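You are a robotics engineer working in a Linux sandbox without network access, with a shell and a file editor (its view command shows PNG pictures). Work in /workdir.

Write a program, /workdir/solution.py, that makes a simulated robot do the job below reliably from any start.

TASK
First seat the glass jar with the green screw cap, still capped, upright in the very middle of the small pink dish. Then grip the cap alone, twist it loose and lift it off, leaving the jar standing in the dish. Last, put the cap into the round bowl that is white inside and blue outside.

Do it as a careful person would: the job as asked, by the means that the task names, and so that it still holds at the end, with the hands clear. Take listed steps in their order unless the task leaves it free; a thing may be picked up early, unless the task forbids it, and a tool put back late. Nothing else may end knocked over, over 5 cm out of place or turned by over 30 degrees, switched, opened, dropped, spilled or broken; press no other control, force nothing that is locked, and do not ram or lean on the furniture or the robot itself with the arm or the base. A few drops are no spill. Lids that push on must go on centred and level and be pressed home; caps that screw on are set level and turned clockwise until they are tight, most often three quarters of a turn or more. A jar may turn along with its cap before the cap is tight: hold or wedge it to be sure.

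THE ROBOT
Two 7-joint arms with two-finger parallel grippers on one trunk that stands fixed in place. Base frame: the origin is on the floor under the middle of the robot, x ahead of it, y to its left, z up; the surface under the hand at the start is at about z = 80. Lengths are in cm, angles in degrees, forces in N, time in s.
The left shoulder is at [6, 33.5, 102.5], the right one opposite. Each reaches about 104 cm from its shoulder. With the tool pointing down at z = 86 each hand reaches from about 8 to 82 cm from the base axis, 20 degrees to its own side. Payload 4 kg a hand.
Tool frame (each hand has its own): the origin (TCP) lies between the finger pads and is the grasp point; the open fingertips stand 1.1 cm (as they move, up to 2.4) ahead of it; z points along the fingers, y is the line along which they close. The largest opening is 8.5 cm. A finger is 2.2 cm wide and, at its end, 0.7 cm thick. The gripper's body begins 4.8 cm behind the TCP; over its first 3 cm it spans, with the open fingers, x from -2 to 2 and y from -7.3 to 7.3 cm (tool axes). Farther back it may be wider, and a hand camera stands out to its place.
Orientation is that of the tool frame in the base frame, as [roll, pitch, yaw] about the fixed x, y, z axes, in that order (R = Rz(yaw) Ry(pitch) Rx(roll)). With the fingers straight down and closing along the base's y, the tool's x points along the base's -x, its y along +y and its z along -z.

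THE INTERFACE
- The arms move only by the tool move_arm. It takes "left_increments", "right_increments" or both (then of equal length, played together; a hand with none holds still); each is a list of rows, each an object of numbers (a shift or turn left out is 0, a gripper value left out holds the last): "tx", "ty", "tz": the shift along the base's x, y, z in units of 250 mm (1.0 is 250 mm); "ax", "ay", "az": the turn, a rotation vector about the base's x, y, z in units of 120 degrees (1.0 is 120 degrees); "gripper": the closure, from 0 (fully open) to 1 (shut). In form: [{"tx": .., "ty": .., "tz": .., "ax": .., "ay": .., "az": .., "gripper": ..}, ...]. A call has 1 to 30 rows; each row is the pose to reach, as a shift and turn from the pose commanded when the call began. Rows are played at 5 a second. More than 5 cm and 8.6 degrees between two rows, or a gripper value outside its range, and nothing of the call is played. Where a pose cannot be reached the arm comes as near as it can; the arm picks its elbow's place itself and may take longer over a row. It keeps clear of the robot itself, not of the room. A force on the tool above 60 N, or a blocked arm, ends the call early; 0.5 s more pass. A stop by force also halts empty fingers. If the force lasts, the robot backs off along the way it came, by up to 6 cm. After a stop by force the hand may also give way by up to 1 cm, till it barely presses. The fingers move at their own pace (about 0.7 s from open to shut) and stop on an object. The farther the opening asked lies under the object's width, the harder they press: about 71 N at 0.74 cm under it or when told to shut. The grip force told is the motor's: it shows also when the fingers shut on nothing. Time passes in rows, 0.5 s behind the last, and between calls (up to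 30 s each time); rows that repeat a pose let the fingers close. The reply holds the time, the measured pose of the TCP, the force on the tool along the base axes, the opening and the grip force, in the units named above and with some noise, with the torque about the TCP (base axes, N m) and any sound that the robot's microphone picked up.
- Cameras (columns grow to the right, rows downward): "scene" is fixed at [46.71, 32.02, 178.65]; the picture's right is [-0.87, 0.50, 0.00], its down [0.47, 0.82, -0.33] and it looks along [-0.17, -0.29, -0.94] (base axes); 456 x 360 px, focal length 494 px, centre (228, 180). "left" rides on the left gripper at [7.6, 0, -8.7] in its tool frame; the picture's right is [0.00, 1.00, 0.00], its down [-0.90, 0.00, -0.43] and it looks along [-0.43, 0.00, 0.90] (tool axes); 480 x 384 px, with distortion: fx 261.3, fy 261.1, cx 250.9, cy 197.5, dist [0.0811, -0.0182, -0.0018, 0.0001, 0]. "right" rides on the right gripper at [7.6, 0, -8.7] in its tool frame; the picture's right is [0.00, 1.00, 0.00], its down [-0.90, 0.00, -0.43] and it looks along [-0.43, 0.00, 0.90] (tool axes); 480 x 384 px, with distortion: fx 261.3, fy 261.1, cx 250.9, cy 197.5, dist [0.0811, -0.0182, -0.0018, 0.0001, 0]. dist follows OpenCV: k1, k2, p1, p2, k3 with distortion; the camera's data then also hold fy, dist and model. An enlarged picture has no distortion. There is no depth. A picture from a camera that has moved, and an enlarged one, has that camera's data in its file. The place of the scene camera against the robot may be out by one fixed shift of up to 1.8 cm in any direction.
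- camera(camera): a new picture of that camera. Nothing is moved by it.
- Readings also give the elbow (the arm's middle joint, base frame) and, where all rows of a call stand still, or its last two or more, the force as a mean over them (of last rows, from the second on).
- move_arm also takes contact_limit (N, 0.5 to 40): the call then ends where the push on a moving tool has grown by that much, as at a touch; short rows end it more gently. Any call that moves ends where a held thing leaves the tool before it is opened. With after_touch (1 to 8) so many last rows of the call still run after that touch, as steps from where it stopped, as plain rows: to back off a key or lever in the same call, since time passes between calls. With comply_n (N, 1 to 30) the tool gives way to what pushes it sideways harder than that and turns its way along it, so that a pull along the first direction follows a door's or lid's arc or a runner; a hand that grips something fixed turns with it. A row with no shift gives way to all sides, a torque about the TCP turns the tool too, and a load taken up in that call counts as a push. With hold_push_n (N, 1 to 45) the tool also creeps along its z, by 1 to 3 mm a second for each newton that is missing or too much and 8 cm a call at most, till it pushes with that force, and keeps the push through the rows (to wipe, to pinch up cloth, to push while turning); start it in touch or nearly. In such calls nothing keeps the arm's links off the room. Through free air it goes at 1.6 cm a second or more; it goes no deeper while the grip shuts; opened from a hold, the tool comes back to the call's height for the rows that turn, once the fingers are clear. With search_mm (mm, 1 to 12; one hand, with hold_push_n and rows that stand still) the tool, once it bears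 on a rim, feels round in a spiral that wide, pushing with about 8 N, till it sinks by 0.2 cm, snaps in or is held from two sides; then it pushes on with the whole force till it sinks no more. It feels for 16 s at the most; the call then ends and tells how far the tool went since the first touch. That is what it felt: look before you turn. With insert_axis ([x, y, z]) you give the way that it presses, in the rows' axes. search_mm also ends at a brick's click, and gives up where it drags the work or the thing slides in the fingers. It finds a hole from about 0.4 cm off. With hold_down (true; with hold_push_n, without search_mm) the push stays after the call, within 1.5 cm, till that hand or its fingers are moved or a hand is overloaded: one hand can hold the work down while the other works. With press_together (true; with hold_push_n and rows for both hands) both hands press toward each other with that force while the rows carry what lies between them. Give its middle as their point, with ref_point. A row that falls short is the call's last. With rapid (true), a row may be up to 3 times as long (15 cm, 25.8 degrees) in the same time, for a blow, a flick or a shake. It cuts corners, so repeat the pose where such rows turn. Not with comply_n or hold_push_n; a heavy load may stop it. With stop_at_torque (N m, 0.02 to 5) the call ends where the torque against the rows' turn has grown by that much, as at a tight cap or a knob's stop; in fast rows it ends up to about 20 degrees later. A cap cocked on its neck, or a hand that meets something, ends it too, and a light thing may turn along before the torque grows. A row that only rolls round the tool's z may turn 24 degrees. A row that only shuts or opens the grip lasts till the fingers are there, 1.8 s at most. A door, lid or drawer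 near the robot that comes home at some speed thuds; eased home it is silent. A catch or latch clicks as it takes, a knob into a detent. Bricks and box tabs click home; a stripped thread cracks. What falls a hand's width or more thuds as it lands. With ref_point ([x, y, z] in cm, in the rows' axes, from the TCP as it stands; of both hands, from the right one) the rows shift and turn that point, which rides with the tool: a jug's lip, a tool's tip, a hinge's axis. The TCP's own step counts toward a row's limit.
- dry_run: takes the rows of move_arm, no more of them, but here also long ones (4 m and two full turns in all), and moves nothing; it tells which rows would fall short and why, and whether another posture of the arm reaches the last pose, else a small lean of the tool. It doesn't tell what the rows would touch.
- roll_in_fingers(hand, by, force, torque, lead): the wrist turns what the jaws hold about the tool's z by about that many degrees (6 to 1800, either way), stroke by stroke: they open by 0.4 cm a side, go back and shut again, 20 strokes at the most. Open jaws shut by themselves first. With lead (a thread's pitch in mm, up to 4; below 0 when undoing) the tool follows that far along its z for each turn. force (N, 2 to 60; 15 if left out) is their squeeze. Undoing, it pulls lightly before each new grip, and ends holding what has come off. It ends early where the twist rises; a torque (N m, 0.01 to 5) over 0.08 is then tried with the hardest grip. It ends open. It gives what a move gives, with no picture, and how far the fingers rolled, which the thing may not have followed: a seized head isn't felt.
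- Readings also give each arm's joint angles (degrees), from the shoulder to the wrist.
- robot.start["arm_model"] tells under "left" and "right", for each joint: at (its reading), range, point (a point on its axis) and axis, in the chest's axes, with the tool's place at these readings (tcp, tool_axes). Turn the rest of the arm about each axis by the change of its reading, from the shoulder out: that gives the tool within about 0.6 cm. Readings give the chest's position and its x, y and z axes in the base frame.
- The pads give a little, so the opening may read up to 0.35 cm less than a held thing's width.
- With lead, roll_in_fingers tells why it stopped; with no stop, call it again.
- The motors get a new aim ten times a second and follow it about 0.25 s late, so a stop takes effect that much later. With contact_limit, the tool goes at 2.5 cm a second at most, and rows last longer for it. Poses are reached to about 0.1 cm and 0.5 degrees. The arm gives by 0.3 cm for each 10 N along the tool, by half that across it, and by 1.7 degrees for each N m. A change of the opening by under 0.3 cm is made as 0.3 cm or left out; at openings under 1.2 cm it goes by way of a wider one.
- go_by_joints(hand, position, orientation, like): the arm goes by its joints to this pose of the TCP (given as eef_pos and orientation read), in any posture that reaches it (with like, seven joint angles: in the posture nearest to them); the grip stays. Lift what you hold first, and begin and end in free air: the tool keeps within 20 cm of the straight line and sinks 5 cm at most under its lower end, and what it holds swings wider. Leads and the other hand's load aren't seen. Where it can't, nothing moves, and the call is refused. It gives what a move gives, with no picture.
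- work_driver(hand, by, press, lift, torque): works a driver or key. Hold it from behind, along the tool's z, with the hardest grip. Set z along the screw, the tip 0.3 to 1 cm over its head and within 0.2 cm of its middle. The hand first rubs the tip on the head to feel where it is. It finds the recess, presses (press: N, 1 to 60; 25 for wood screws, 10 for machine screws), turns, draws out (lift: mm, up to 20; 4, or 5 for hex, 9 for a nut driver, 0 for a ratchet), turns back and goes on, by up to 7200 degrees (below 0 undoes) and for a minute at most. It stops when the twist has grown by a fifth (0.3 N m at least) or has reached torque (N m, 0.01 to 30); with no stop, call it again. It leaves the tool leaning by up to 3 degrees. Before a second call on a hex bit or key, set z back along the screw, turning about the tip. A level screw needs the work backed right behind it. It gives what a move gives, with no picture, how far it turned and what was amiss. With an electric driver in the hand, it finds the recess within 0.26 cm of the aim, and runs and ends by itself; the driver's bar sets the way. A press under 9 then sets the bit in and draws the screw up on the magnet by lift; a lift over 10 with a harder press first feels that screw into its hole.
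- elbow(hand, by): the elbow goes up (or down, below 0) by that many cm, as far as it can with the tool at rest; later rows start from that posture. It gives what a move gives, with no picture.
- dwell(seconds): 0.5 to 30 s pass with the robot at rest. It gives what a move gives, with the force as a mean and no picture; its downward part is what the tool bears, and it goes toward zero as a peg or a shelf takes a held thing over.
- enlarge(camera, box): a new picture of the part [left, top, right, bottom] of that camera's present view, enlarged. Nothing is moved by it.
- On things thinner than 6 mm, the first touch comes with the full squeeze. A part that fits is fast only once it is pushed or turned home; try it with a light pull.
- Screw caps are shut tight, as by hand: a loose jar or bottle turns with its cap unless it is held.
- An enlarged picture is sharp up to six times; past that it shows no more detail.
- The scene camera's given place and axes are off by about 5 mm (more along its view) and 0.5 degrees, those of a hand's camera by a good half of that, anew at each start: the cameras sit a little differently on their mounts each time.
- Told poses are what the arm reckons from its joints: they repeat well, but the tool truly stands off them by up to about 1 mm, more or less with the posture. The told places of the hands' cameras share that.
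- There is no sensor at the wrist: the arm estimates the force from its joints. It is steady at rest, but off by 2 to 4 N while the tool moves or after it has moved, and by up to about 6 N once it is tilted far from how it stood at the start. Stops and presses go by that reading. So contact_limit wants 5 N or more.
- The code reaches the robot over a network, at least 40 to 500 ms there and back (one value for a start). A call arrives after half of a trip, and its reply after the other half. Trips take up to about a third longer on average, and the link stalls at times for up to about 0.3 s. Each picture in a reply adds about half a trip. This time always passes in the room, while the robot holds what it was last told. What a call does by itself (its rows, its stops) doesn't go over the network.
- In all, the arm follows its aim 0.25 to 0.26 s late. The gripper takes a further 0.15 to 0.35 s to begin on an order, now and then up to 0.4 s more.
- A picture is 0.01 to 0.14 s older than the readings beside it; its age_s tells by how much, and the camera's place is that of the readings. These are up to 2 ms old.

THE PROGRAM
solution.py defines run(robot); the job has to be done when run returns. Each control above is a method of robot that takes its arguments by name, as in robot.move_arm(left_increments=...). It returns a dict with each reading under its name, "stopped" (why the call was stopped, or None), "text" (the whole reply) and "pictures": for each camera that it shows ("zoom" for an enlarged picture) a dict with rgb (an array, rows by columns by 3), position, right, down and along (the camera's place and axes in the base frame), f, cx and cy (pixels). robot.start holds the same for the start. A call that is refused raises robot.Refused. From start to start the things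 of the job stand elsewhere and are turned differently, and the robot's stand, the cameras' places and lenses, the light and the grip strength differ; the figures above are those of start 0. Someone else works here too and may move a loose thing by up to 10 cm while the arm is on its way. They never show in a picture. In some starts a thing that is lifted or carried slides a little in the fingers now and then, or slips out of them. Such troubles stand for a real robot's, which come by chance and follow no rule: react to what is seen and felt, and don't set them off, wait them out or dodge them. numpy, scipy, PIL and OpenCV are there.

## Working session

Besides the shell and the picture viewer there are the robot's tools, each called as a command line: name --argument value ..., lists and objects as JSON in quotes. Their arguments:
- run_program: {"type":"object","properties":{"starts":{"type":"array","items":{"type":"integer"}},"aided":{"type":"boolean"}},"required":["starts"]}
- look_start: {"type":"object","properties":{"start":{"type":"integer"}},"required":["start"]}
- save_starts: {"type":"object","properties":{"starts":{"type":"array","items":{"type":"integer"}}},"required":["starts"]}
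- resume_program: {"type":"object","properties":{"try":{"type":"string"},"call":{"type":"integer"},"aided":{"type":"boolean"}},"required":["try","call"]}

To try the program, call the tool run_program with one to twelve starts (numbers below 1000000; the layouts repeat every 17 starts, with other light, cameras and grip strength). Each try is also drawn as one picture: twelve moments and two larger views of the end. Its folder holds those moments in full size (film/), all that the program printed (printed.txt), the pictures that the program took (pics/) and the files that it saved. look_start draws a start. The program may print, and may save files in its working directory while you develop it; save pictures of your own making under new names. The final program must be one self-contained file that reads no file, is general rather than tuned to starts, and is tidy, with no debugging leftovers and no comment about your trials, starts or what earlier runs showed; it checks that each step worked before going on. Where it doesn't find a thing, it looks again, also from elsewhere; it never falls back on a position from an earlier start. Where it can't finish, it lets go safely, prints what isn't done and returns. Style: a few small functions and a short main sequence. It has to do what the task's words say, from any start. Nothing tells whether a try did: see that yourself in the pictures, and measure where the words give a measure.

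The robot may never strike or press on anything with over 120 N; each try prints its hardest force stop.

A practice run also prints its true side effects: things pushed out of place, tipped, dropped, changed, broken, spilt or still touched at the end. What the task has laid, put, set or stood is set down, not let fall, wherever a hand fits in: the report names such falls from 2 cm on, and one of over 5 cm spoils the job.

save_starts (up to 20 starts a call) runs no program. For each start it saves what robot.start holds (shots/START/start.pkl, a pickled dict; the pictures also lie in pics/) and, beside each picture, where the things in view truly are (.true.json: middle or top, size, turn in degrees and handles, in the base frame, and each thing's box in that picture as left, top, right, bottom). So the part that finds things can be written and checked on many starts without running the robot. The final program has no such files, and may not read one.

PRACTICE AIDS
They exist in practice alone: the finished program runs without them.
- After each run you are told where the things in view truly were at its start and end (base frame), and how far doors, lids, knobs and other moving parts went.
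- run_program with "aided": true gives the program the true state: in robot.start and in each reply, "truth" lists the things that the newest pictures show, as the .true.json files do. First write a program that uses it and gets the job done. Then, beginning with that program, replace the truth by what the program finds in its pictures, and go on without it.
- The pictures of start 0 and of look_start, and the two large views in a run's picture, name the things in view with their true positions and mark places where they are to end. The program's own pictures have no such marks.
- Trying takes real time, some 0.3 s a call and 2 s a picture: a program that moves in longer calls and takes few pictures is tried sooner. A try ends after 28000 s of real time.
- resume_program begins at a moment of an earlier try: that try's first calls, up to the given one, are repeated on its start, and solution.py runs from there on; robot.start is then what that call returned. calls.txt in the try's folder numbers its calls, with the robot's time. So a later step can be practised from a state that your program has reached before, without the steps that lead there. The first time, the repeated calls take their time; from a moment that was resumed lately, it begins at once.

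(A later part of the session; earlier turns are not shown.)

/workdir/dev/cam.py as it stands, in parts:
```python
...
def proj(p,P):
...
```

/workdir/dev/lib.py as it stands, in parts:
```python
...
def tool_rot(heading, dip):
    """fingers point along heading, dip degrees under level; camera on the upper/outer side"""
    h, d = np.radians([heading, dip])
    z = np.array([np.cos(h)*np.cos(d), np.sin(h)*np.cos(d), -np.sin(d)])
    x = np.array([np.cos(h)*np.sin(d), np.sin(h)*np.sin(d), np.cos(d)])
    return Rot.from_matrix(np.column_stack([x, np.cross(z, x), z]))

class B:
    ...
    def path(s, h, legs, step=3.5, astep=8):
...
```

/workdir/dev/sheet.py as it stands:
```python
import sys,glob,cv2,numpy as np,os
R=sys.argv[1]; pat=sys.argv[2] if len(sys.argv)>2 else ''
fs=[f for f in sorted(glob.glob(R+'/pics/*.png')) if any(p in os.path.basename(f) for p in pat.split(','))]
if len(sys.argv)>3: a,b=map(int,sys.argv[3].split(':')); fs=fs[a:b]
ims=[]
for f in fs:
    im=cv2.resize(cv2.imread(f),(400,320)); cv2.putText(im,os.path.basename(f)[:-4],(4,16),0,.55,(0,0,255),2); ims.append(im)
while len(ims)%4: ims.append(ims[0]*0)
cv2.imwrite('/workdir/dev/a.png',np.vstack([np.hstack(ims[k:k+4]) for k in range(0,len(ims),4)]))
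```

resume_program --try "runs/005_start4" --call 43 --aided true

```text
start 4: the program ran to its end; ended at 87 s after 30 calls; force stops 0; side effects: mint jar is still touched; mint jar/cap is still touched; picture: runs/008_start4/film.png
truly, at the start (base frame, cm): mint jar middle [43.8, -2.3, 85.4], turned 92.0 degrees; jewellery dish top [48.9, 14.4, 80.3], turned 105.0 degrees; lid middle [43.8, -2.3, 90.4], turned 92.0 degrees; cereal bowl top [36.7, -17.8, 80.8], turned -133.0 degrees; jewellery dish middle [48.9, 14.4, 80.9], turned 105.0 degrees; arcade game left button middle [38.5, -37.0, 88.2], slid to -0.0 (shut 0.0, open 0.3); cereal bowl middle [36.7, -17.8, 83.4], turned -133.0 degrees; calculator divide key middle [43.7, 27.9, 82.4], slid to -0.0 (shut 0.0, open 0.2); calculator times key middle [40.5, 27.9, 82.4], slid to -0.0 (shut 0.0, open 0.2); calculator minus key middle [37.3, 27.9, 82.4], slid to -0.0 (shut 0.0, open 0.2); calculator plus key middle [34.1, 27.9, 82.4], slid to -0.0 (shut 0.0, open 0.2); calculator nine key middle [43.7, 31.3, 82.4], slid to -0.0 (shut 0.0, open 0.2); calculator six key middle [40.5, 31.3, 82.4], slid to -0.0 (shut 0.0, open 0.2); arcade game right button middle [38.5, -41.5, 88.2], slid to -0.0 (shut 0.0, open 0.3); calculator three key middle [37.3, 31.3, 82.4], slid to -0.0 (shut 0.0, open 0.2); calculator equals key middle [34.1, 31.3, 82.4], slid to -0.0 (shut 0.0, open 0.2)
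truly, at the end (base frame, cm): mint jar middle [49.0, 14.2, 85.8], turned 95.0 degrees; lid middle [49.1, 14.3, 94.7], turned 12.0 degrees; cereal bowl top [36.7, -17.8, 80.8], turned -133.0 degrees; jewellery dish middle [49.0, 14.4, 80.9], turned 106.0 degrees; calculator minus key middle [37.3, 27.9, 82.4], slid to -0.0 (shut 0.0, open 0.2); calculator six key middle [40.5, 31.3, 82.4], slid to -0.0 (shut 0.0, open 0.2); calculator middle [42.0, 33.0, 81.1], turned -90.0 degrees; calculator plus key middle [34.1, 27.9, 82.4], slid to -0.0 (shut 0.0, open 0.2); calculator three key middle [37.3, 31.3, 82.4], slid to -0.0 (shut 0.0, open 0.2); calculator five key middle [40.5, 34.7, 82.4], slid to -0.0 (shut 0.0, open 0.2); calculator equals key middle [34.1, 31.3, 82.4], slid to -0.0 (shut 0.0, open 0.2); calculator two key middle [37.3, 34.7, 82.4], slid to -0.0 (shut 0.0, open 0.2); calculator zero key middle [34.1, 34.7, 82.4], slid to -0.0 (shut 0.0, open 0.2); calculator one key middle [37.3, 38.1, 82.4], slid to -0.0 (shut 0.0, open 0.2); calculator clear key middle [34.1, 38.1, 82.4], slid to -0.0 (shut 0.0, open 0.2); cereal bowl middle [36.7, -17.8, 83.4], turned -133.0 degrees
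truly, parts that move: arcade game left button slides from 0 (shut) to 3 (open) mm: -0 at the start, -0 to -0 on the way, -0 at the end; calculator divide key slides from 0 (shut) to 2 (open) mm: -0 at the start, -0 to -0 on the way, -0 at the end; calculator times key slides from 0 (shut) to 2 (open) mm: -0 at the start, -0 to -0 on the way, -0 at the end; calculator minus key slides from 0 (shut) to 2 (open) mm: -0 at the start, -0 to -0 on the way, -0 at the end; calculator plus key slides from 0 (shut) to 2 (open) mm: -0 at the start, -0 to -0 on the way, -0 at the end; calculator nine key slides from 0 (shut) to 2 (open) mm: -0 at the start, -0 to -0 on the way, -0 at the end; calculator six key slides from 0 (shut) to 2 (open) mm: -0 at the start, -0 to -0 on the way, -0 at the end; arcade game right button slides from 0 (shut) to 3 (open) mm: -0 at the start, -0 to -0 on the way, -0 at the end
 R [48.95, 14.4, 92.05] 74.9 [-1.5, 1.8, 3.2] -0.06 6.11 L [48.81, 14.85, 85.57] [-1.8, -2.0, 0.5]  []
turn 50.7 R [48.95, 14.36, 92.15] 144.7 [-0.7, -3.0, 2.8] 0.03 6.11 L [48.81, 14.92, 85.58] [-2.3, 2.0, 1.1]  []
pull 52.0 R [48.94, 14.35, 92.21] 144.7 [-3.5, 0.7, -8.0] 0.19 6.11 L [48.76, 14.88, 85.7] [-2.4, -2.3, 4.7]  []
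pulled [('mint jar', [49.0, 14.2, 85.9], 95.0, 1), ('lid', [49.0, 14.3, 91.0], 162.0, 1), ('jewellery dish', [49.0, 14.4, 80.9], 106.0, 0)]
back 56.5 R [48.96, 14.45, 92.03] 74.8 [-1.0, -0.9, 0.3] 0.02 7.49 L [48.8, 14.87, 85.59] [-2.7, -1.3, 1.1]  []
grip 58.5 R [48.99, 14.42, 92.08] 74.8 [-1.4, -0.6, 0.8] -0.04 6.11 L [48.8, 14.87, 85.59] [-2.8, -1.5, 1.0]  []
turn 61.0 R [48.92, 14.39, 92.16] 145.1 [-3.4, -1.3, 4.1] -0.02 6.11 L [48.86, 14.91, 85.59] [-1.1, -1.1, 1.0]  []
pull 62.3 R [48.94, 14.36, 92.23] 144.9 [-3.6, -0.7, -5.6] -0.03 6.11 L [48.83, 14.85, 85.68] [0.1, -0.2, 2.5]  []
pulled [('mint jar', [49.1, 14.2, 85.9], 95.0, 1), ('lid', [49.1, 14.3, 91.0], -128.0, 1), ('jewellery dish', [49.0, 14.4, 80.9], 106.0, 0)]
back 66.8 R [48.96, 14.45, 92.05] 74.8 [-0.7, -0.2, -0.5] 0.14 7.49 L [48.79, 14.86, 85.59] [-2.2, -0.9, 1.3]  []
grip 68.8 R [49.0, 14.41, 92.08] 74.9 [0.2, -0.3, -0.1] 0.14 6.03 L [48.79, 14.86, 85.59] [-2.4, -1.2, 1.4]  []
turn 71.3 R [48.94, 14.4, 92.16] 144.9 [-3.0, -1.3, 1.9] -0.07 6.01 L [48.85, 14.89, 85.58] [-0.6, -0.7, 1.8]  []
pull 72.6 R [48.92, 14.37, 92.28] 144.9 [-2.7, -0.4, -5.9] 0.03 6.01 L [48.82, 14.82, 85.71] [0.1, 0.0, 4.0]  []
pulled [('mint jar', [49.0, 14.2, 85.9], 95.0, 1), ('lid', [49.1, 14.2, 91.2], -59.0, 1), ('jewellery dish', [49.0, 14.4, 80.9], 106.0, 0)]
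back 77.5 R [48.97, 14.4, 92.16] 74.6 [-1.6, -0.5, 0.2] 0.01 7.49 L [48.78, 14.85, 85.58] [-2.4, -1.5, 1.0]  []
grip 79.7 R [49.02, 14.41, 92.12] 74.7 [-1.5, -0.2, 0.6] 0.02 6.08 L [48.78, 14.86, 85.58] [-2.9, -1.4, 1.2]  []
turn 82.2 R [48.95, 14.4, 92.21] 145.0 [-2.5, -0.5, -0.2] 0.01 6.03 L [48.87, 14.9, 85.61] [-0.6, 0.1, 0.9]  []
pull 83.5 R [48.95, 14.41, 92.73] 144.9 [-2.2, -0.4, 0.6] -0.09 6.03 L [48.83, 14.87, 85.61] [-1.1, -0.1, 1.1]  []
pulled [('mint jar', [49.0, 14.2, 85.8], 95.0, 0), ('lid', [49.1, 14.3, 91.7], 11.0, 1), ('jewellery dish', [49.0, 14.4, 80.9], 106.0, 0)]
pull2 86.1 R [48.98, 14.41, 95.77] 144.9 [-1.7, 0.1, 0.6] -0.06 6.03 L [48.82, 14.86, 85.61] [-1.9, -0.5, 1.0]  []
off [('mint jar', [49.0, 14.2, 85.8], 95.0, 0), ('lid', [49.1, 14.3, 94.7], 12.0, 1), ('jewellery dish', [49.0, 14.4, 80.9], 106.0, 0)]
```

```bash
cd /workdir; R=$(ls -d runs/* | tail -1); cat $R/printed.txt | cut -c1-200; python3 dev/sheet.py $R left,right
```

```text
grip 46.8 R [48.95, 14.4, 92.05] 74.9 [-1.5, 1.8, 3.2] -0.06 6.11 L [48.81, 14.85, 85.57] [-1.8, -2.0, 0.5]  []
turn 50.7 R [48.95, 14.36, 92.15] 144.7 [-0.7, -3.0, 2.8] 0.03 6.11 L [48.81, 14.92, 85.58] [-2.3, 2.0, 1.1]  []
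pull 52.0 R [48.94, 14.35, 92.21] 144.7 [-3.5, 0.7, -8.0] 0.19 6.11 L [48.76, 14.88, 85.7] [-2.4, -2.3, 4.7]  []
pulled [('mint jar', [49.0, 14.2, 85.9], 95.0, 1), ('lid', [49.0, 14.3, 91.0], 162.0, 1), ('jewellery dish', [49.0, 14.4, 80.9], 106.0, 0)]
back 56.5 R [48.96, 14.45, 92.03] 74.8 [-1.0, -0.9, 0.3] 0.02 7.49 L [48.8, 14.87, 85.59] [-2.7, -1.3, 1.1]  []
grip 58.5 R [48.99, 14.42, 92.08] 74.8 [-1.4, -0.6, 0.8] -0.04 6.11 L [48.8, 14.87, 85.59] [-2.8, -1.5, 1.0]  []
turn 61.0 R [48.92, 14.39, 92.16] 145.1 [-3.4, -1.3, 4.1] -0.02 6.11 L [48.86, 14.91, 85.59] [-1.1, -1.1, 1.0]  []
pull 62.3 R [48.94, 14.36, 92.23] 144.9 [-3.6, -0.7, -5.6] -0.03 6.11 L [48.83, 14.85, 85.68] [0.1, -0.2, 2.5]  []
pulled [('mint jar', [49.1, 14.2, 85.9], 95.0, 1), ('lid', [49.1, 14.3, 91.0], -128.0, 1), ('jewellery dish', [49.0, 14.4, 80.9], 106.0, 0)]
back 66.8 R [48.96, 14.45, 92.05] 74.8 [-0.7, -0.2, -0.5] 0.14 7.49 L [48.79, 14.86, 85.59] [-2.2, -0.9, 1.3]  []
grip 68.8 R [49.0, 14.41, 92.08] 74.9 [0.2, -0.3, -0.1] 0.14 6.03 L [48.79, 14.86, 85.59] [-2.4, -1.2, 1.4]  []
turn 71.3 R [48.94, 14.4, 92.16] 144.9 [-3.0, -1.3, 1.9] -0.07 6.01 L [48.85, 14.89, 85.58] [-0.6, -0.7, 1.8]  []
pull 72.6 R [48.92, 14.37, 92.28] 144.9 [-2.7, -0.4, -5.9] 0.03 6.01 L [48.82, 14.82, 85.71] [0.1, 0.0, 4.0]  []
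pulled [('mint jar', [49.0, 14.2, 85.9], 95.0, 1), ('lid', [49.1, 14.2, 91.2], -59.0, 1), ('jewellery dish', [49.0, 14.4, 80.9], 106.0, 0)]
back 77.5 R [48.97, 14.4, 92.16] 74.6 [-1.6, -0.5, 0.2] 0.01 7.49 L [48.78, 14.85, 85.58] [-2.4, -1.5, 1.0]  []
grip 79.7 R [49.02, 14.41, 92.12] 74.7 [-1.5, -0.2, 0.6] 0.02 6.08 L [48.78, 14.86, 85.58] [-2.9, -1.4, 1.2]  []
turn 82.2 R [48.95, 14.4, 92.21] 145.0 [-2.5, -0.5, -0.2] 0.01 6.03 L [48.87, 14.9, 85.61] [-0.6, 0.1, 0.9]  []
pull 83.5 R [48.95, 14.41, 92.73] 144.9 [-2.2, -0.4, 0.6] -0.09 6.03 L [48.83, 14.87, 85.61] [-1.1, -0.1, 1.1]  []
pulled [('mint jar', [49.0, 14.2, 85.8], 95.0, 0), ('lid', [49.1, 14.3, 91.7], 11.0, 1), ('jewellery dish', [49.0, 14.4, 80.9], 106.0, 0)]
pull2 86.1 R [48.98, 14.41, 95.77] 144.9 [-1.7, 0.1, 0.6] -0.06 6.03 L [48.82, 14.86, 85.61] [-1.9, -0.5, 1.0]  []
off [('mint jar', [49.0, 14.2, 85.8], 95.0, 0), ('lid', [49.1, 14.3, 94.7], 12.0, 1), ('jewellery dish', [49.0, 14.4, 80.9], 106.0, 0)]
```

View /workdir/dev/a.png

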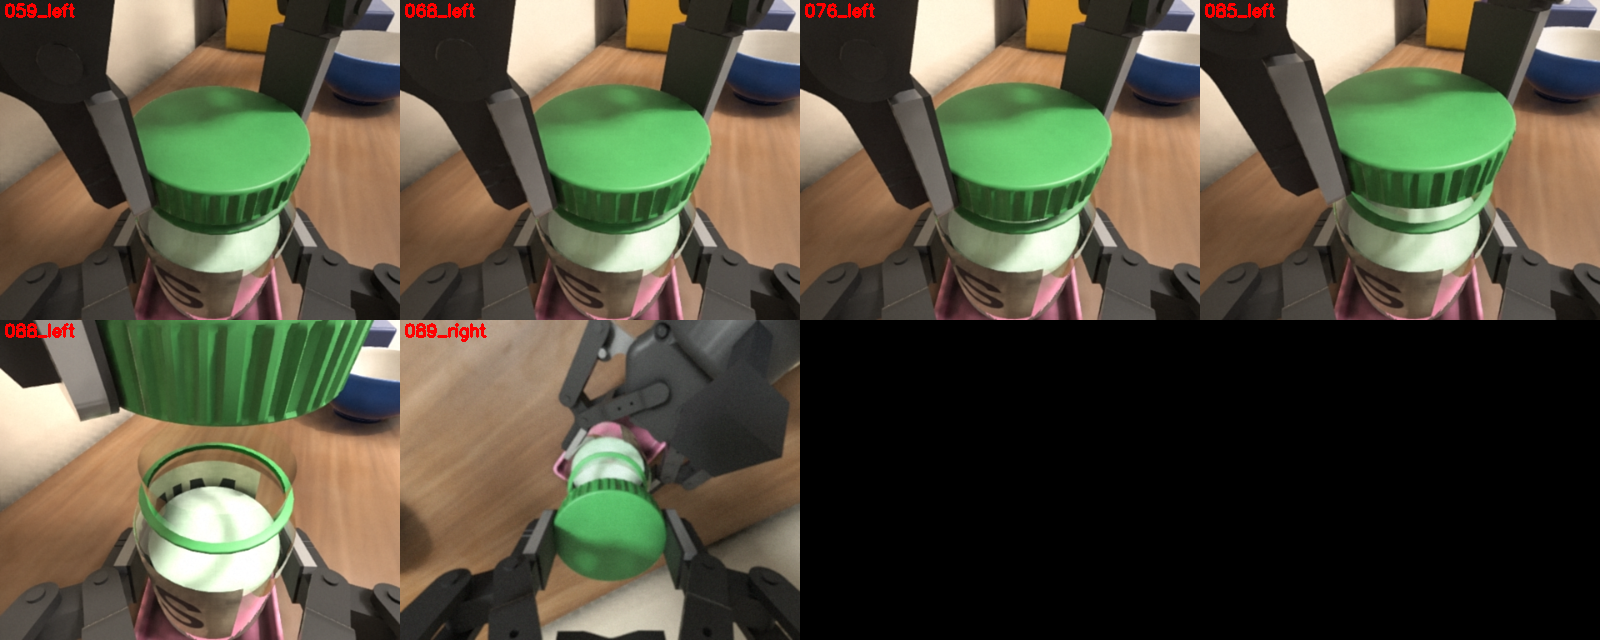

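```bash
cd /workdir; cat > dev/kin.py <<'E'
import pickle,numpy as np,sys
from scipy.spatial.transform import Rotation as Rot
from scipy.optimize import least_squares
sys.path.insert(0,'/workdir/dev')
from lib import tool_rot
M=pickle.load(open('/workdir/shots/0/start.pkl','rb'))['arm_model']
def fk(h,q):
    m=M[h]; R=np.eye(3); t=np.array([0,0,102.5]); pts=[]
    for a,p,q0,qi in zip(m['axis'],m['point'],m['at'],q):
        p=np.array(p); a=np.array(a)/np.linalg.norm(a); pts.append(R@p+t)
        r=Rot.from_rotvec(a*np.radians(qi-q0)).as_matrix()
        t=t+R@(p-r@p); R=R@r
    return R@np.array(m['tcp'])+t, R@np.array(m['tool_axes']).T, np.array(pts)
def ik(h,pos,hd,dip,q0):
    Rt=tool_rot(hd,dip)
    def f(q):
        p,R,_=fk(h,q); return np.r_[p-pos,30*(Rot.from_matrix(R)*Rt.inv()).as_rotvec(),0.02*q[2]]
    r=least_squares(f,q0); return r.x,np.abs(r.fun[:6]).max()
DISH={0:(60.3,15),1:(53,4.7),2:(44.1,21.9),3:(26.2,22.1),4:(48.9,14.4),5:(53.6,19.2),6:(64.7,27),7:(38.8,16.9),8:(39.2,14.8),9:(54.1,21.3),10:(32.8,21),11:(44,19.6),12:(49.5,28.3),13:(56.1,9.8),14:(53.4,4.3),15:(48.6,21),16:(38.7,12.9)}
BOWL={0:(36.3,5.8),1:(49.7,-13.5),2:(60.6,-12.2),3:(50.4,-10),4:(36.7,-17.8),5:(36.7,-7.9),6:(53.3,-8.2),7:(45.6,-11),8:(48.9,-14.2),9:(45.4,-15.4),10:(57.4,-15.3),11:(34.4,1.8),12:(45,-.8),13:(48.7,-6.8),14:(61.5,-14.5),15:(41.9,-16.7),16:(59.3,-7.5)}
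SH={'left':np.array([6,33.5]),'right':np.array([6,-33.5])}
def options(h,J,B,dip=18):
    out=[]
    J=np.array(J);B=np.array(B)
    for psi in (range(-130,1,10) if h=='left' else range(0,111,10)):
        u=np.array([np.cos(np.radians(psi)),np.sin(np.radians(psi))])
        w=[np.linalg.norm(J-s*u-SH[h]) for s in (30,37.6)]
        s=np.clip((J-B)@u,0,24); c=np.linalg.norm(J-s*u-B)
        out.append((psi,min(w),c,J-37.6*u))
    return out
if __name__=='__main__':
    np.set_printoptions(precision=0,suppress=True,linewidth=200)
    for i in DISH:
        d=np.linalg.norm(np.array(DISH[i])-SH['right']); h='left' if d<66 else 'right'
        ok=[(p,round(w),round(c),W) for p,w,c,W in options(h,DISH[i],BOWL[i]) if w>28 and c>14]
        print(i,round(d),h,[o[0] for o in ok])
        for p,w,c,W in ([ok[-1]] if h=='left' else [min(ok,key=lambda o:abs(o[0]-45))]):
            u=np.array([np.cos(np.radians(p)),np.sin(np.radians(p))]); s=-1 if h=='left' else 1
            az=np.degrees(np.arctan2(*(W-SH[h])[::-1]))
            for back,z in ((8,98),(0.5,85.6)):
                q,e=ik(h,np.r_[np.array(DISH[i])-back*u,z],p,18,[s*az,40,0,125,-s*(p-az),-60,0])
                print('     ',p,'az',round(az),q,round(e,2),'elbow',fk(h,q)[2][3],'wrist',fk(h,q)[2][5])
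E
python3 dev/kin.py
```

```text
0 73 right [60, 70, 80, 90, 100, 110]
      60 az 24 [ 23.  37.   0. 118.  45. -53. -19.] 0.0 elbow [ 30. -23. 136.] wrist [ 42. -17. 108.]
      60 az 24 [ 29.  58.   0. 105.  36. -57. -11.] 0.0 elbow [ 37. -16. 125.] wrist [ 45. -11.  95.]
1 61 left [-130, -120, -110, -100, -90, -80, -70, -60, 0]
      0 az -72 [  71.  129.    0.  226.   73. -250.    6.] 0.0 elbow [17.  2. 76.] wrist [ 16.   5. 108.]
      0 az -72 [ 59.  55.  -0. 128. -58. -73.  -2.] 0.0 elbow [ 24.   4. 127.] wrist [23.  5. 95.]
2 67 right [0, 10, 20, 30, 40, 50, 60, 70, 80, 90, 100, 110]
      40 az 73 [ 73.  33.  -0. 130. -37. -58.  11.] 0.0 elbow [ 13. -11. 138.] wrist [ 15.  -2. 108.]
      40 az 73 [ 67.  55.  -0. 117. -28. -65.   4.] 0.0 elbow [ 20.  -1. 126.] wrist [21.  3. 95.]
3 59 left [-130, -120, -110, -100]
      -100 az 44 [ -44.   36.   -0.  121. -214.  -91.  -13.] 0.0 elbow [ 23.  51. 136.] wrist [ 33.  59. 108.]
      -100 az 44 [ -36.   55.    0.  130. -225.  -68.    4.] 0.0 elbow [ 34.  54. 126.] wrist [31. 52. 95.]
4 64 left [-130, -120, -110, -100, -90, -80, -70]
      -70 az 28 [ -29.   34.   -0.  126. -255.  -76.  -20.] 0.0 elbow [ 27.  45. 137.] wrist [ 36.  50. 108.]
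      -70 az 28 [ -16.   55.    0.  126. -274.  -72.    1.] 0.0 elbow [ 39.  43. 127.] wrist [39. 43. 95.]
5 71 right [0, 10, 20, 30, 90, 100, 110]
      30 az 66 [ 65.  36.  -0. 122. -43. -54.  16.] 0.0 elbow [ 17. -11. 137.] wrist [ 21.   0. 108.]
      30 az 66 [ 60.  57.  -0. 109. -33. -60.   8.] 0.0 elbow [ 24.  -3. 126.] wrist [28.  4. 95.]
6 84 right [0, 10, 20, 30, 40, 50, 60, 90, 100, 110]
      40 az 51 [ 50.  43.  -0. 102. -16. -38.   9.] 0.0 elbow [ 25. -11. 133.] wrist [ 36.   3. 108.]
      40 az 51 [ 49.  63.   0.  85. -13. -40.   7.] 0.0 elbow [ 31.  -5. 122.] wrist [42.  8. 95.]
7 60 left [-130, -120, -110, -100, -90, -80]
      -80 az 38 [ -38.   34.    0.  127. -238.  -81.  -16.] 0.0 elbow [ 24.  48. 137.] wrist [ 32.  54. 108.]
      -80 az 38 [ -26.   55.    0.  132. -256.  -70.    7.] 0.0 elbow [ 37.  49. 126.] wrist [34. 46. 95.]
8 59 left [-130, -120, -110, -100, -90, -80]
      -80 az 34 [ -35.   34.    0.  129. -241.  -80.  -16.] 0.0 elbow [ 25.  47. 138.] wrist [ 33.  52. 108.]
      -80 az 34 [ -22.   56.    0.  133. -261.  -70.    9.] 0.0 elbow [ 38.  47. 126.] wrist [34. 44. 95.]
9 73 right [0, 10, 20, 30, 40, 50, 60, 70, 90, 100, 110]
      40 az 58 [ 57.  35.  -0. 123. -21. -52.   8.] 0.0 elbow [ 20. -13. 137.] wrist [ 25.  -3. 108.]
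      40 az 58 [ 54.  57.  -0. 109. -16. -58.   4.] 0.0 elbow [ 27.  -5. 126.] wrist [31.  2. 95.]
10 61 left [-130, -120, -110, -100, -90]
      -90 az 43 [ -44.   36.    0.  121. -224.  -88.  -16.] 0.0 elbow [ 24.  50. 137.] wrist [ 33.  58. 108.]
      -90 az 43 [ -34.   55.    0.  129. -237.  -70.    4.] 0.0 elbow [ 34.  53. 127.] wrist [33. 51. 95.]
11 65 left [-130, -120, -110, -100, -90, -80, -70]
      -70 az 40 [ -41.   34.    0.  128. -245.  -79.  -17.] 0.0 elbow [ 23.  49. 137.] wrist [ 31.  55. 108.]
      -70 az 40 [ -28.   55.    0.  130. -264.  -71.    6.] 0.0 elbow [ 36.  50. 126.] wrist [34. 48. 95.]
12 76 right [0, 10, 20, 30, 40, 50, 110]
      40 az 69 [ 68.  38.   0. 115. -36. -49.  16.] 0.0 elbow [ 16.  -9. 136.] wrist [ 21.   4. 108.]
      40 az 69 [ 64.  58.   0. 101. -28. -54.  10.] 0.0 elbow [ 22.  -1. 125.] wrist [27.  9. 95.]
13 66 right [0, 10]
      10 az 70 [ 70.  37.  -0. 118. -70. -61.  25.] 0.0 elbow [ 15.  -9. 136.] wrist [ 19.   3. 108.]
      10 az 70 [ 61.  57.   0. 109. -56. -63.  12.] 0.0 elbow [ 23.  -2. 126.] wrist [27.  5. 95.]
14 61 left [-130, -120, -110, -100, -90, -80, -70, -60, 0]
      0 az -71 [  71.  129.   -0.  227.   72. -251.    5.] 0.0 elbow [17.  2. 76.] wrist [ 16.   4. 108.]
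      0 az -71 [ 58.  55.  -0. 127. -58. -73.  -1.] 0.0 elbow [ 24.   4. 127.] wrist [23.  4. 95.]
15 69 right [0, 10, 20, 30, 40, 50, 60, 70, 80, 90, 100, 110]
      40 az 66 [ 65.  34.  -0. 128. -29. -56.   9.] 0.0 elbow [ 16. -12. 137.] wrist [ 20.  -3. 108.]
      40 az 66 [ 60.  56.   0. 115. -22. -63.   4.] 0.0 elbow [ 24.  -3. 126.] wrist [26.  2. 95.]
16 57 left [-130, -120, -110, -100, -90, -80]
      -80 az 32 [ -33.   33.   -0.  132. -244.  -78.  -14.] 0.0 elbow [ 25.  46. 138.] wrist [ 32.  50. 108.]
      -80 az 32 [ -19.   56.    0.  135. -265.  -71.   11.] 0.0 elbow [ 39.  45. 126.] wrist [34. 42. 95.]
```

save_starts --starts '[17,18,19,20,21,22,23,24,25,26,27,28,29,30,31,32,33]'

```text
shots/17: start.pkl, pics/000_scene.true.json, pics/000_right.true.json, pics/000_left.true.json
shots/18: start.pkl, pics/000_scene.true.json, pics/000_right.true.json, pics/000_left.true.json
shots/19: start.pkl, pics/000_scene.true.json, pics/000_right.true.json, pics/000_left.true.json
shots/20: start.pkl, pics/000_scene.true.json, pics/000_right.true.json, pics/000_left.true.json
shots/21: start.pkl, pics/000_scene.true.json, pics/000_right.true.json, pics/000_left.true.json
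shots/22: start.pkl, pics/000_scene.true.json, pics/000_right.true.json, pics/000_left.true.json
shots/23: start.pkl, pics/000_scene.true.json, pics/000_right.true.json, pics/000_left.true.json
shots/24: start.pkl, pics/000_scene.true.json, pics/000_right.true.json, pics/000_left.true.json
shots/25: start.pkl, pics/000_scene.true.json, pics/000_right.true.json, pics/000_left.true.json
shots/26: start.pkl, pics/000_scene.true.json, pics/000_right.true.json, pics/000_left.true.json
shots/27: start.pkl, pics/000_scene.true.json, pics/000_right.true.json, pics/000_left.true.json
shots/28: start.pkl, pics/000_scene.true.json, pics/000_right.true.json, pics/000_left.true.json
shots/29: start.pkl, pics/000_scene.true.json, pics/000_right.true.json, pics/000_left.true.json
shots/30: start.pkl, pics/000_scene.true.json, pics/000_right.true.json, pics/000_left.true.json
shots/31: start.pkl, pics/000_scene.true.json, pics/000_right.true.json, pics/000_left.true.json
shots/32: start.pkl, pics/000_scene.true.json, pics/000_right.true.json, pics/000_left.true.json
shots/33: start.pkl, pics/000_scene.true.json, pics/000_right.true.json, pics/000_left.true.json
```

```bash
cd /workdir; cat > dev/flip.py <<'E'
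from kin import *
np.set_printoptions(precision=0,suppress=True,linewidth=200)
PSI={0:60,1:-60,2:40,3:-100,4:-70,5:30,6:40,7:-80,8:-80,9:40,10:-90,11:-70,12:40,13:10,14:-60,15:40,16:-80}
box=np.array([[x,y,z] for x,y,z in [(0,4.9,1.1),(0,-4.9,1.1),(0,7.3,-5),(0,-7.3,-5),(10,0,-9),(-5.4,0,-9),(8,5.5,-14),(8,-5.5,-14),(5,0,-31),(-5,0,-31),(0,5,-31),(0,-5,-31)]])
def sweep(h,qs):
    P=[];dev=0
    for a,b in zip(qs,qs[1:]):
        pa,pb=fk(h,a)[0],fk(h,b)[0]
        for t in np.linspace(0,1,30):
            p,R,_=fk(h,a+(b-a)*t); P.append(p+box@R.T)
            s=np.clip((p-pa)@(pb-pa)/((pb-pa)@(pb-pa)),0,1); dev=max(dev,np.linalg.norm(p-pa-s*(pb-pa)))
    P=np.vstack(P); cab=P[(P[:,0]>36)&(P[:,2]<124)]
    return 'maxx %.0f maxy %.0f minz %.0f miny(x>36) %.0f dev %.0f'%(P[:,0].max(),P[:,1].max(),P[:,2].min(),cab[:,1].min(),dev)
for i,p in PSI.items():
    h='left' if p<0 else 'right'; s=-1 if h=='left' else 1
    u=np.array([np.cos(np.radians(p)),np.sin(np.radians(p))]); J=np.array(DISH[i])
    W=J-36*u; az=np.degrees(np.arctan2(*(W-SH[h])[::-1]))
    qh,e=ik(h,np.r_[J-8*u,102],p,20,[s*az,35,0,125,s*(p-az),-60,0])
    a=np.array([np.cos(np.radians(az)),np.sin(np.radians(az))])
    q0,e0=ik(h,np.r_[SH[h]+24*a,112],az,90,[s*az,-10,0,105,0,85,0])
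    q1,e1=ik(h,np.r_[SH[h]+46*a,124],az,10,[s*az,-20,0,130,0,-15,0])
    print(i,h,round(az),qh,'direct:',sweep(h,[q0,qh]),'| via:',sweep(h,[q0,q1,qh]))
print(q0,q1,e0,e1)
E
cd dev; python3 flip.py; cd ..
cat > dev/truth.py <<'E'
import json,glob,numpy as np
def truth(i):
    th={}
    for j in (i%17,i%17+17):
      for c in ['scene','left','right']:
        for t in json.load(open(f'/workdir/shots/{j}/pics/000_{c}.true.json'))['things']:
            th.setdefault((t['name'],'top' in t),t)
    d=th[('jewellery dish',True)]
    return dict(cap=np.r_[th[('lid',False)]['centre'][:2],0],dish=np.r_[d['top'][:2],d['yaw']],bowl=np.r_[th[('cereal bowl',True)]['top'][:2],0])
E
python3 - <<'E'
import sys,pickle,numpy as np,cv2
sys.path.insert(0,'/workdir/dev'); from cam import proj; from truth import truth
# chroma scatter: log(R/G) against log(B/G), each point drawn in its own colour
im=np.full((900,1500,3),40,'u1'); rng=np.random.default_rng(0)
def dot(c,ox,col=None):
    c=c.astype(float)+4; x=np.log(c[0]/c[1]); y=np.log(c[2]/c[1])
    cv2.circle(im,(int(ox+450+x*380),int(450-y*380)),2,col or tuple(map(int,c[::-1]-4)),-1)
for i in range(34):
    s=pickle.load(open(f'/workdir/shots/{i}/start.pkl','rb')); T=truth(i)
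    for c in ['left','right','scene']:
        p=s['pictures'][c]; rgb=cv2.GaussianBlur(p['rgb'],(0,0),.8)
        for k in range(120): dot(rgb[rng.integers(360),rng.integers(456)],0)
        for n,z,r in (('cap',91.1,2.2),('dish',81,2.8),('bowl',86.8,6)):
            a=rng.uniform(0,7,25); rr=r*np.sqrt(rng.uniform(0,1,25))
            u,v=proj(p,np.c_[T[n][0]+rr*np.cos(a),T[n][1]+rr*np.sin(a),a*0+z])
            for uu,vv in zip(u,v):
                if 0<uu<455 and 0<vv<359: dot(rgb[int(vv),int(uu)],700)
for ox in (0,700):
  for t in np.arange(-1,1.01,.2):
    cv2.line(im,(int(ox+450+t*380),440),(int(ox+450+t*380),460),(255,255,0)); cv2.line(im,(ox+440,int(450-t*380)),(ox+460,int(450-t*380)),(255,255,0))
cv2.imwrite('/workdir/dev/a.png',im)
E
```

```text
0 right 26 [ 24.  31.   0. 115.  52. -45. -28.] direct: maxx 66 maxy 11 minz 100 miny(x>36) -29 dev 17 | via: maxx 62 maxy 11 minz 100 miny(x>36) -28 dev 8
1 left 5 [ -8.  22.   0. 134.  78. -63. -25.] direct: maxx 64 maxy 52 minz 99 miny(x>36) 8 dev 27 | via: maxx 61 maxy 46 minz 100 miny(x>36) 8 dev 8
2 right 72 [ 72.  25.  -0. 127. -43. -48.  19.] direct: maxx 42 maxy 25 minz 100 miny(x>36) 8 dev 15 | via: maxx 42 maxy 22 minz 100 miny(x>36) 8 dev 7
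3 left 42 [-44.  29.   0. 119. 146. -96. -18.] direct: maxx 61 maxy 82 minz 96 miny(x>36) 29 dev 37 | via: maxx 58 maxy 69 minz 100 miny(x>36) 28 dev 21
4 left 26 [-28.  27.  -0. 124. 107. -77. -30.] direct: maxx 66 maxy 70 minz 100 miny(x>36) 19 dev 34 | via: maxx 62 maxy 59 minz 100 miny(x>36) 19 dev 13
5 right 65 [ 65.  29.  -0. 119. -49. -46.  25.] direct: maxx 50 maxy 25 minz 100 miny(x>36) 5 dev 16 | via: maxx 50 maxy 21 minz 100 miny(x>36) 4 dev 7
6 right 50 [ 50.  38.  -0.  99. -20. -28.  14.] direct: maxx 63 maxy 26 minz 100 miny(x>36) -5 dev 6 | via: maxx 63 maxy 26 minz 100 miny(x>36) -11 dev 8
7 left 35 [-38.  26.  -0. 126. 123. -85. -25.] direct: maxx 61 maxy 77 minz 98 miny(x>36) 24 dev 35 | via: maxx 59 maxy 65 minz 100 miny(x>36) 24 dev 16
8 left 32 [-35.  25.  -0. 127. 121. -83. -25.] direct: maxx 62 maxy 74 minz 98 miny(x>36) 22 dev 35 | via: maxx 59 maxy 63 minz 100 miny(x>36) 21 dev 15
9 right 57 [ 57.  28.   0. 120. -25. -41.  13.] direct: maxx 52 maxy 21 minz 100 miny(x>36) 5 dev 8 | via: maxx 52 maxy 21 minz 100 miny(x>36) -1 dev 8
10 left 41 [-43.  29.  -0. 120. 137. -93. -22.] direct: maxx 61 maxy 82 minz 97 miny(x>36) 28 dev 37 | via: maxx 59 maxy 69 minz 100 miny(x>36) 28 dev 19
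11 left 38 [-40.  26.  -0. 126. 117. -82. -26.] direct: maxx 61 maxy 78 minz 98 miny(x>36) 24 dev 35 | via: maxx 59 maxy 67 minz 100 miny(x>36) 24 dev 15
12 right 68 [ 68.  32.   0. 113. -42. -41.  25.] direct: maxx 47 maxy 30 minz 100 miny(x>36) 12 dev 14 | via: maxx 47 maxy 28 minz 100 miny(x>36) 10 dev 7
13 right 68 [ 69.  31.  -0. 116. -75. -57.  35.] direct: maxx 50 maxy 28 minz 100 miny(x>36) 0 dev 25 | via: maxx 50 maxy 20 minz 100 miny(x>36) 0 dev 9
14 left 4 [ -7.  23.  -0. 133.  77. -62. -25.] direct: maxx 65 maxy 51 minz 100 miny(x>36) 8 dev 27 | via: maxx 61 maxy 45 minz 100 miny(x>36) 8 dev 8
15 right 64 [ 65.  26.   0. 126. -33. -45.  16.] direct: maxx 46 maxy 23 minz 100 miny(x>36) 5 dev 12 | via: maxx 46 maxy 21 minz 100 miny(x>36) 4 dev 7
16 left 29 [-32.  24.   0. 130. 118. -81. -24.] direct: maxx 62 maxy 72 minz 98 miny(x>36) 20 dev 34 | via: maxx 59 maxy 62 minz 100 miny(x>36) 20 dev 14
[-31. -10.   0. 102.  -0.  88.   1.] [-31. -18.  -0. 132.   8. -15.  -7.] 1.894662204904307e-11 4.188316360398403e-13
```

View /workdir/dev/a.png

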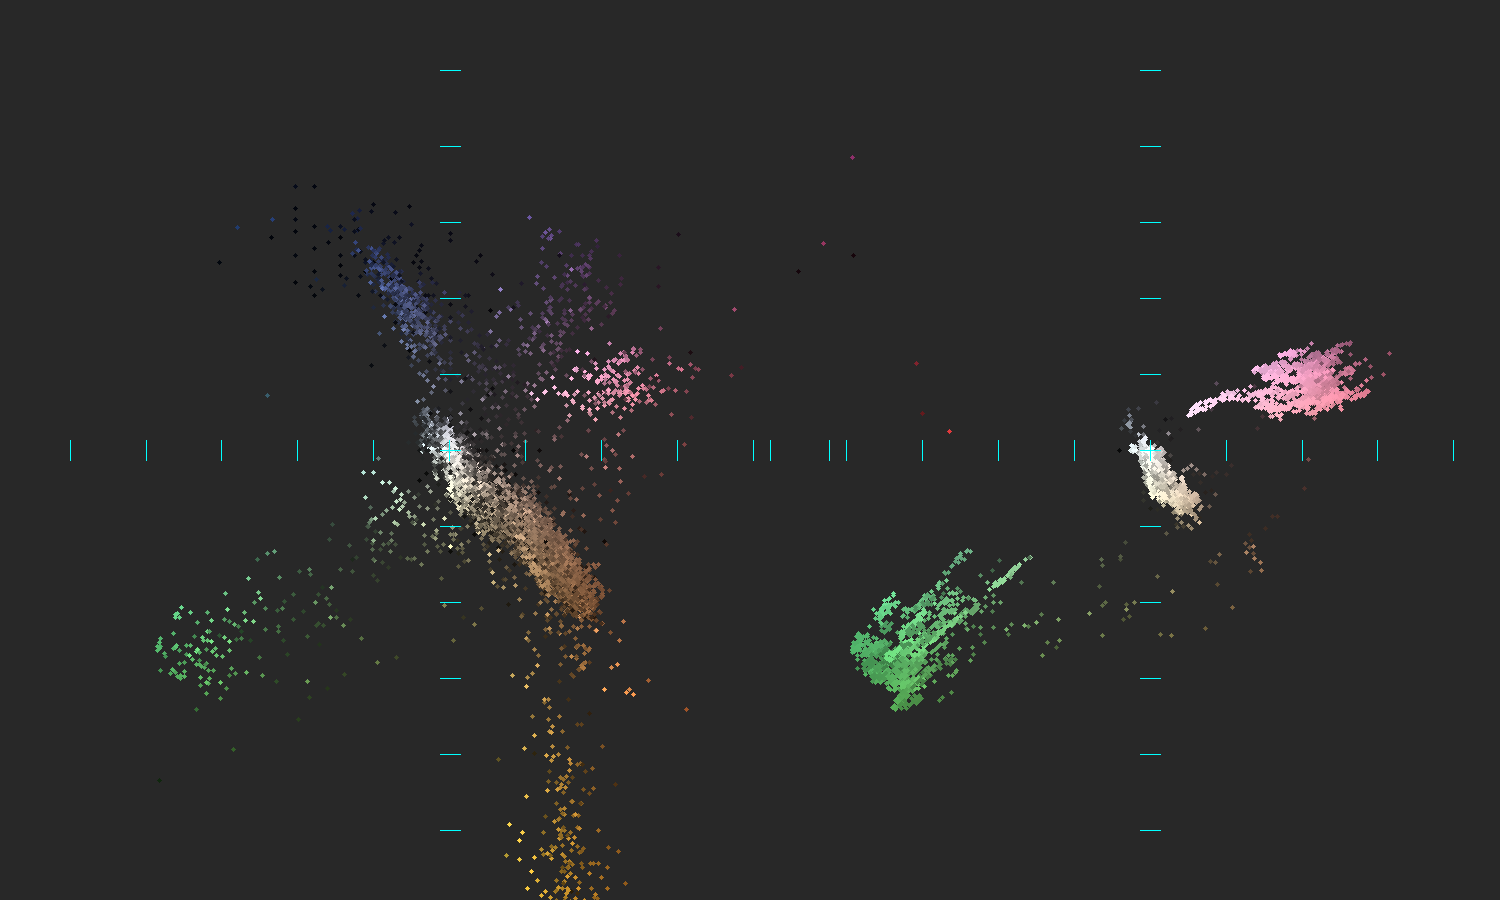

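```bash
cd /workdir; cat > dev/vision.py <<'E'
from collections import namedtuple

import cv2
import numpy as np
from scipy.spatial.transform import Rotation

# ---------------------------------------------------------------- seeing

Shape = namedtuple("Shape", "name colour half corner depth")
CAP = Shape("cap", "green", (3.05, 3.05), 3.05, 1.5)
DISH = Shape("dish", "pink", (5.5, 4.0), 0.9, 1.8)
BOWL = Shape("bowl", "white", (7.15, 7.15), 7.15, 0.0)


def unit(angle):
    """The level unit vector (or one row for each) at an angle in degrees."""
    return np.stack([np.cos(np.radians(angle)), np.sin(np.radians(angle))], -1)


def turned(points, angle):
    return points @ np.array([unit(angle), unit(angle + 90)])


def to_pixels(picture, points):
    """Column and row at which the picture shows these base-frame points."""
    rays = points - picture["position"]
    depth = np.maximum(rays @ picture["along"], 0.1)
    x, y = rays @ picture["right"] / depth, rays @ picture["down"] / depth
    k1, k2, p1, p2, k3 = picture.get("dist", np.zeros(5))
    r2 = np.minimum(x * x + y * y, 2.0)
    scale = 1 + r2 * (k1 + r2 * (k2 + r2 * k3))
    u = x * scale + 2 * p1 * x * y + p2 * (r2 + 2 * x * x)
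    v = y * scale + 2 * p2 * x * y + p1 * (r2 + 2 * y * y)
    return np.stack([picture["cx"] + picture["f"] * u,
                     picture["cy"] + picture.get("fy", picture["f"]) * v], -1)


def colour_map(picture, colour, blockers):
    """+1 where the picture has the colour, -1 where it has not, NaN behind a blocker."""
    rgb = cv2.GaussianBlur(picture["rgb"].astype(np.float32), (0, 0), 0.7) + 4
    red, green, blue = np.log(rgb).transpose(2, 0, 1)
    r, b = red - green, blue - green
    if colour == "green":
        margins = [-0.22 - r, -0.13 - b, green - np.log(45)]
    elif colour == "pink":
        margins = [b + 0.02, r - 0.05, r + b - 0.14, r - b + 0.1, red - np.log(80)]
    else:
        margins = [0.38 - r + b, r - b + 0.2, 0.2 - abs(r + b), blue - np.median(blue) - 0.25]
    signs = np.clip(np.min(margins, axis=0) / 0.04, -1, 1).astype(np.float32)
    for body in blockers:
        corners = np.clip(to_pixels(picture, body), -5000, 5000).astype(np.int32)
        cv2.fillConvexPoly(signs, cv2.convexHull(corners), np.nan)
    return signs


def sample(picture, signs, xy, z):
    """The colour map at a grid of points on the level plane of height z."""
    pixels = to_pixels(picture, np.dstack([xy, np.full(xy.shape[:2], z)])).astype(np.float32)
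    return cv2.remap(signs, pixels, None, cv2.INTER_LINEAR, borderValue=np.nan)


def grid(centre, half, step):
    ticks = np.arange(-round(half / step), round(half / step) + 1) * step
    return np.dstack(np.meshgrid(ticks, ticks)) + centre


def core_point(shape, points):
    """Nearest points of the rectangle which, grown by the corner radius, is the shape."""
    limit = np.array(shape.half) - shape.corner
    return np.clip(points, -limit, limit)


def rough_fit(picture, signs, shape, z, near, reach):
    """[x, y, yaw] at which the shape best covers its colour, with none of it just around."""
    size = shape.half[0] + 3
    places = grid(near, reach + size, 0.25)
    view = np.nan_to_num(sample(picture, signs, places, z - shape.depth / 2))
    allowed = abs(places - near).max(2) <= reach
    best = (-np.inf, None)
    for yaw in range(0, 180, 180 if shape.half[0] == shape.half[1] else 6):
        local = turned(grid(0, size, 0.25), -yaw)
        gap = np.linalg.norm(local - core_point(shape, local), axis=2) - shape.corner
        score = (cv2.filter2D(view, -1, np.float32(gap < 0))
                 - 3 * cv2.filter2D(np.maximum(view, 0), -1, np.float32(abs(gap - 0.9) < 0.7)))
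        score[~allowed] = -np.inf
        if score.max() > best[0]:
            best = (score.max(), np.r_[places.reshape(-1, 2)[score.argmax()], yaw])
    return best[1]


def fine_fit(picture, signs, shape, z, pose):
    """Lay the shape's top outline on the colour's edge; None if the two do not agree."""
    around = unit(np.arange(0, 360, 3.0)) * (np.array(shape.half) + 1.5)
    core = core_point(shape, around)
    outward = (around - core) / np.linalg.norm(around - core, axis=1, keepdims=True)
    camera = picture["position"]
    pixel = (camera[2] - z) / picture["f"]
    for reach in np.array([0.9, 0.6, 0.25, 0.25]) + 2 * pixel:
        normal = turned(outward, pose[2])
        arm = turned(core, pose[2]) + shape.corner * normal
        steps = np.linspace(-reach, reach, 31)[None, :, None]
        across = sample(picture, signs, pose[:2] + arm[:, None] + steps * normal[:, None], z)
        side_wall = shape.depth * ((camera[:2] - pose[:2] - arm) * normal).sum(1) / (camera[2] - z)
        visible = np.isfinite(across).all(1) & (side_wall < 0.15)
        edge = visible & (across[:, 0] > 0) & (across[:, -1] < 0)
        if edge.sum() < 20:
            return None
        shift = across[edge].mean(1) * reach
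        lever = np.radians(arm[:, 0] * normal[:, 1] - arm[:, 1] * normal[:, 0])
        slopes = np.c_[normal, lever][edge]
        miss = shift
        for _ in range(6):
            weight = 1 / np.hypot(1, miss / (0.05 + pixel))
            change = np.linalg.lstsq(slopes * weight[:, None], shift * weight, rcond=1e-4)[0]
            miss = shift - slopes @ change
        pose = pose + change
    good = (abs(miss) < 0.12 + pixel).sum()
    STATS[:] = [good, edge.sum(), visible.sum(), np.median(miss), np.std(miss)]
    return pose if good >= max(20, 0.5 * visible.sum()) else None
STATS = []


def find(picture, shape, z, near=(45, 5), reach=32, blockers=()):
    """[x, y, yaw] of the shape whose top is at height z, or None."""
    signs = colour_map(picture, shape.colour, blockers)
    pose = rough_fit(picture, signs, shape, z, np.array(near[:2], float), reach)
    return fine_fit(picture, signs, shape, z, pose)


def hand_bodies(position, rotation, width, load):
    """Convex bodies, as points in the base frame, that block a hand camera's view."""
    w = width / 2
    outlines = [[(w - 0.15, 2.3), (w + 1.3, 2.3), (w - 0.15, -2.5), (w + 1.8, -2.5)],
                [(w - 0.4, -1.6), (w + 3.8, -1.6), (1.0, -6.0), (7.5, -7.0)],
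                [(0, -4.4), (3, -4.4), (0, -8), (3, -8)]]
    bodies = [[(x, side * y, z) for y, z in outline for x in (-half, half)]
              for outline, half in zip(outlines, (1.4, 2.1, 2.1)) for side in (-1, 1)]
    if load:
        bodies.append([(*(radius * u), z) for radius, z in load for u in unit(np.arange(0, 360, 15))])
    return [position + rotation.apply(body) for body in bodies]
E
cat > dev/tv.py <<'E'
import sys,pickle,time,numpy as np,cv2
sys.path.insert(0,'/workdir/dev'); from truth import truth
import vision as V
from scipy.spatial.transform import Rotation
np.set_printoptions(precision=2,suppress=True,linewidth=200)
res={}; t0=time.time(); mounts=[]
for i in range(34):
    s=pickle.load(open(f'/workdir/shots/{i}/start.pkl','rb')); T=truth(i)
    for c in ['scene','left','right']:
        p=s['pictures'][c]; bl=[]
        if c!='scene':
            R=Rotation.from_euler('xyz',s[c+'_orientation'],degrees=True); P=np.array(s[c+'_eef_pos'])
            bl=V.hand_bodies(P,R,s[c+'_width'],None); mounts.append(np.r_[R.inv().apply(p['position']-P),R.inv().apply(p['along']),p['f']])
        for sh,z in ((V.CAP,91.1),(V.DISH,81.8),(V.BOWL,86.8)):
            V.STATS[:]=[]
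            r=V.find(p,sh,z,blockers=bl); t=T[sh.name]
            px=V.to_pixels(p,np.r_[t[:2],z]); inview=20<px[0]<440 and 20<px[1]<(340 if c=='scene' else 235)
            k=(c=='scene',sh.name); d=res.setdefault(k,dict(ok=[],miss=[],bad=[],st=[]))
            if r is None:
                if inview: d['miss'].append((i,c[0]))
            else:
                e=r-t; e[2]=(e[2]+90)%180-90
                if np.hypot(*e[:2])>3 or (sh is V.DISH and abs(e[2])>10): d['bad'].append((i,c,r.round(1),np.array(V.STATS)))
                else: d['ok'].append(e); d['st'].append(list(V.STATS))
for k,d in res.items():
    e=np.array(d['ok']); print(k,len(e),'mean',e.mean(0),'sd',e.std(0),'stats',np.median(d['st'],0),'\n   miss',d['miss'],'\n   bad',d['bad'])
print(time.time()-t0); m=np.array(mounts); print(m.min(0),m.max(0))
E
python3 dev/tv.py
```

```text
(True, 'cap') 34 mean [-0.19 -0.13  0.  ] sd [0.75 0.7  0.  ] stats [80.5  81.5  81.5   0.03  0.06] 
   miss [] 
   bad []
(True, 'dish') 34 mean [-0.22 -0.3   0.09] sd [0.84 0.82 0.57] stats [74.5  81.5  86.    0.01  0.05] 
   miss [] 
   bad []
(True, 'bowl') 27 mean [-0.23  0.11  0.  ] sd [0.8  0.81 0.  ] stats [ 88.   107.   120.     0.16   0.11] 
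   miss [(4, 's'), (5, 's'), (11, 's'), (14, 's'), (19, 's'), (22, 's'), (28, 's')] 
   bad []
(False, 'cap') 39 mean [-0.12  0.03  0.  ] sd [0.3  0.33 0.  ] stats [70.   70.   70.   -0.    0.03] 
   miss [(22, 'r')] 
   bad []
(False, 'dish') 44 mean [-0.03  0.01  0.05] sd [0.3  0.29 0.37] stats [62.   62.   62.    0.01  0.03] 
   miss [] 
   bad []
(False, 'bowl') 24 mean [ 0.04 -0.02  0.  ] sd [0.32 0.45 0.  ] stats [60.   69.5  93.    0.07  0.15] 
   miss [(0, 'r'), (1, 'r'), (3, 'r'), (4, 'r'), (9, 'r'), (12, 'r'), (13, 'l'), (15, 'r'), (17, 'r'), (18, 'r'), (21, 'r'), (22, 'r'), (26, 'r'), (27, 'r'), (29, 'r'), (30, 'r')] 
   bad []
52.122414112091064
[  7.54  -0.07  -8.7   -0.43  -0.     0.9  261.3 ] [  7.69   0.11  -8.51  -0.43   0.     0.9  261.3 ]
```

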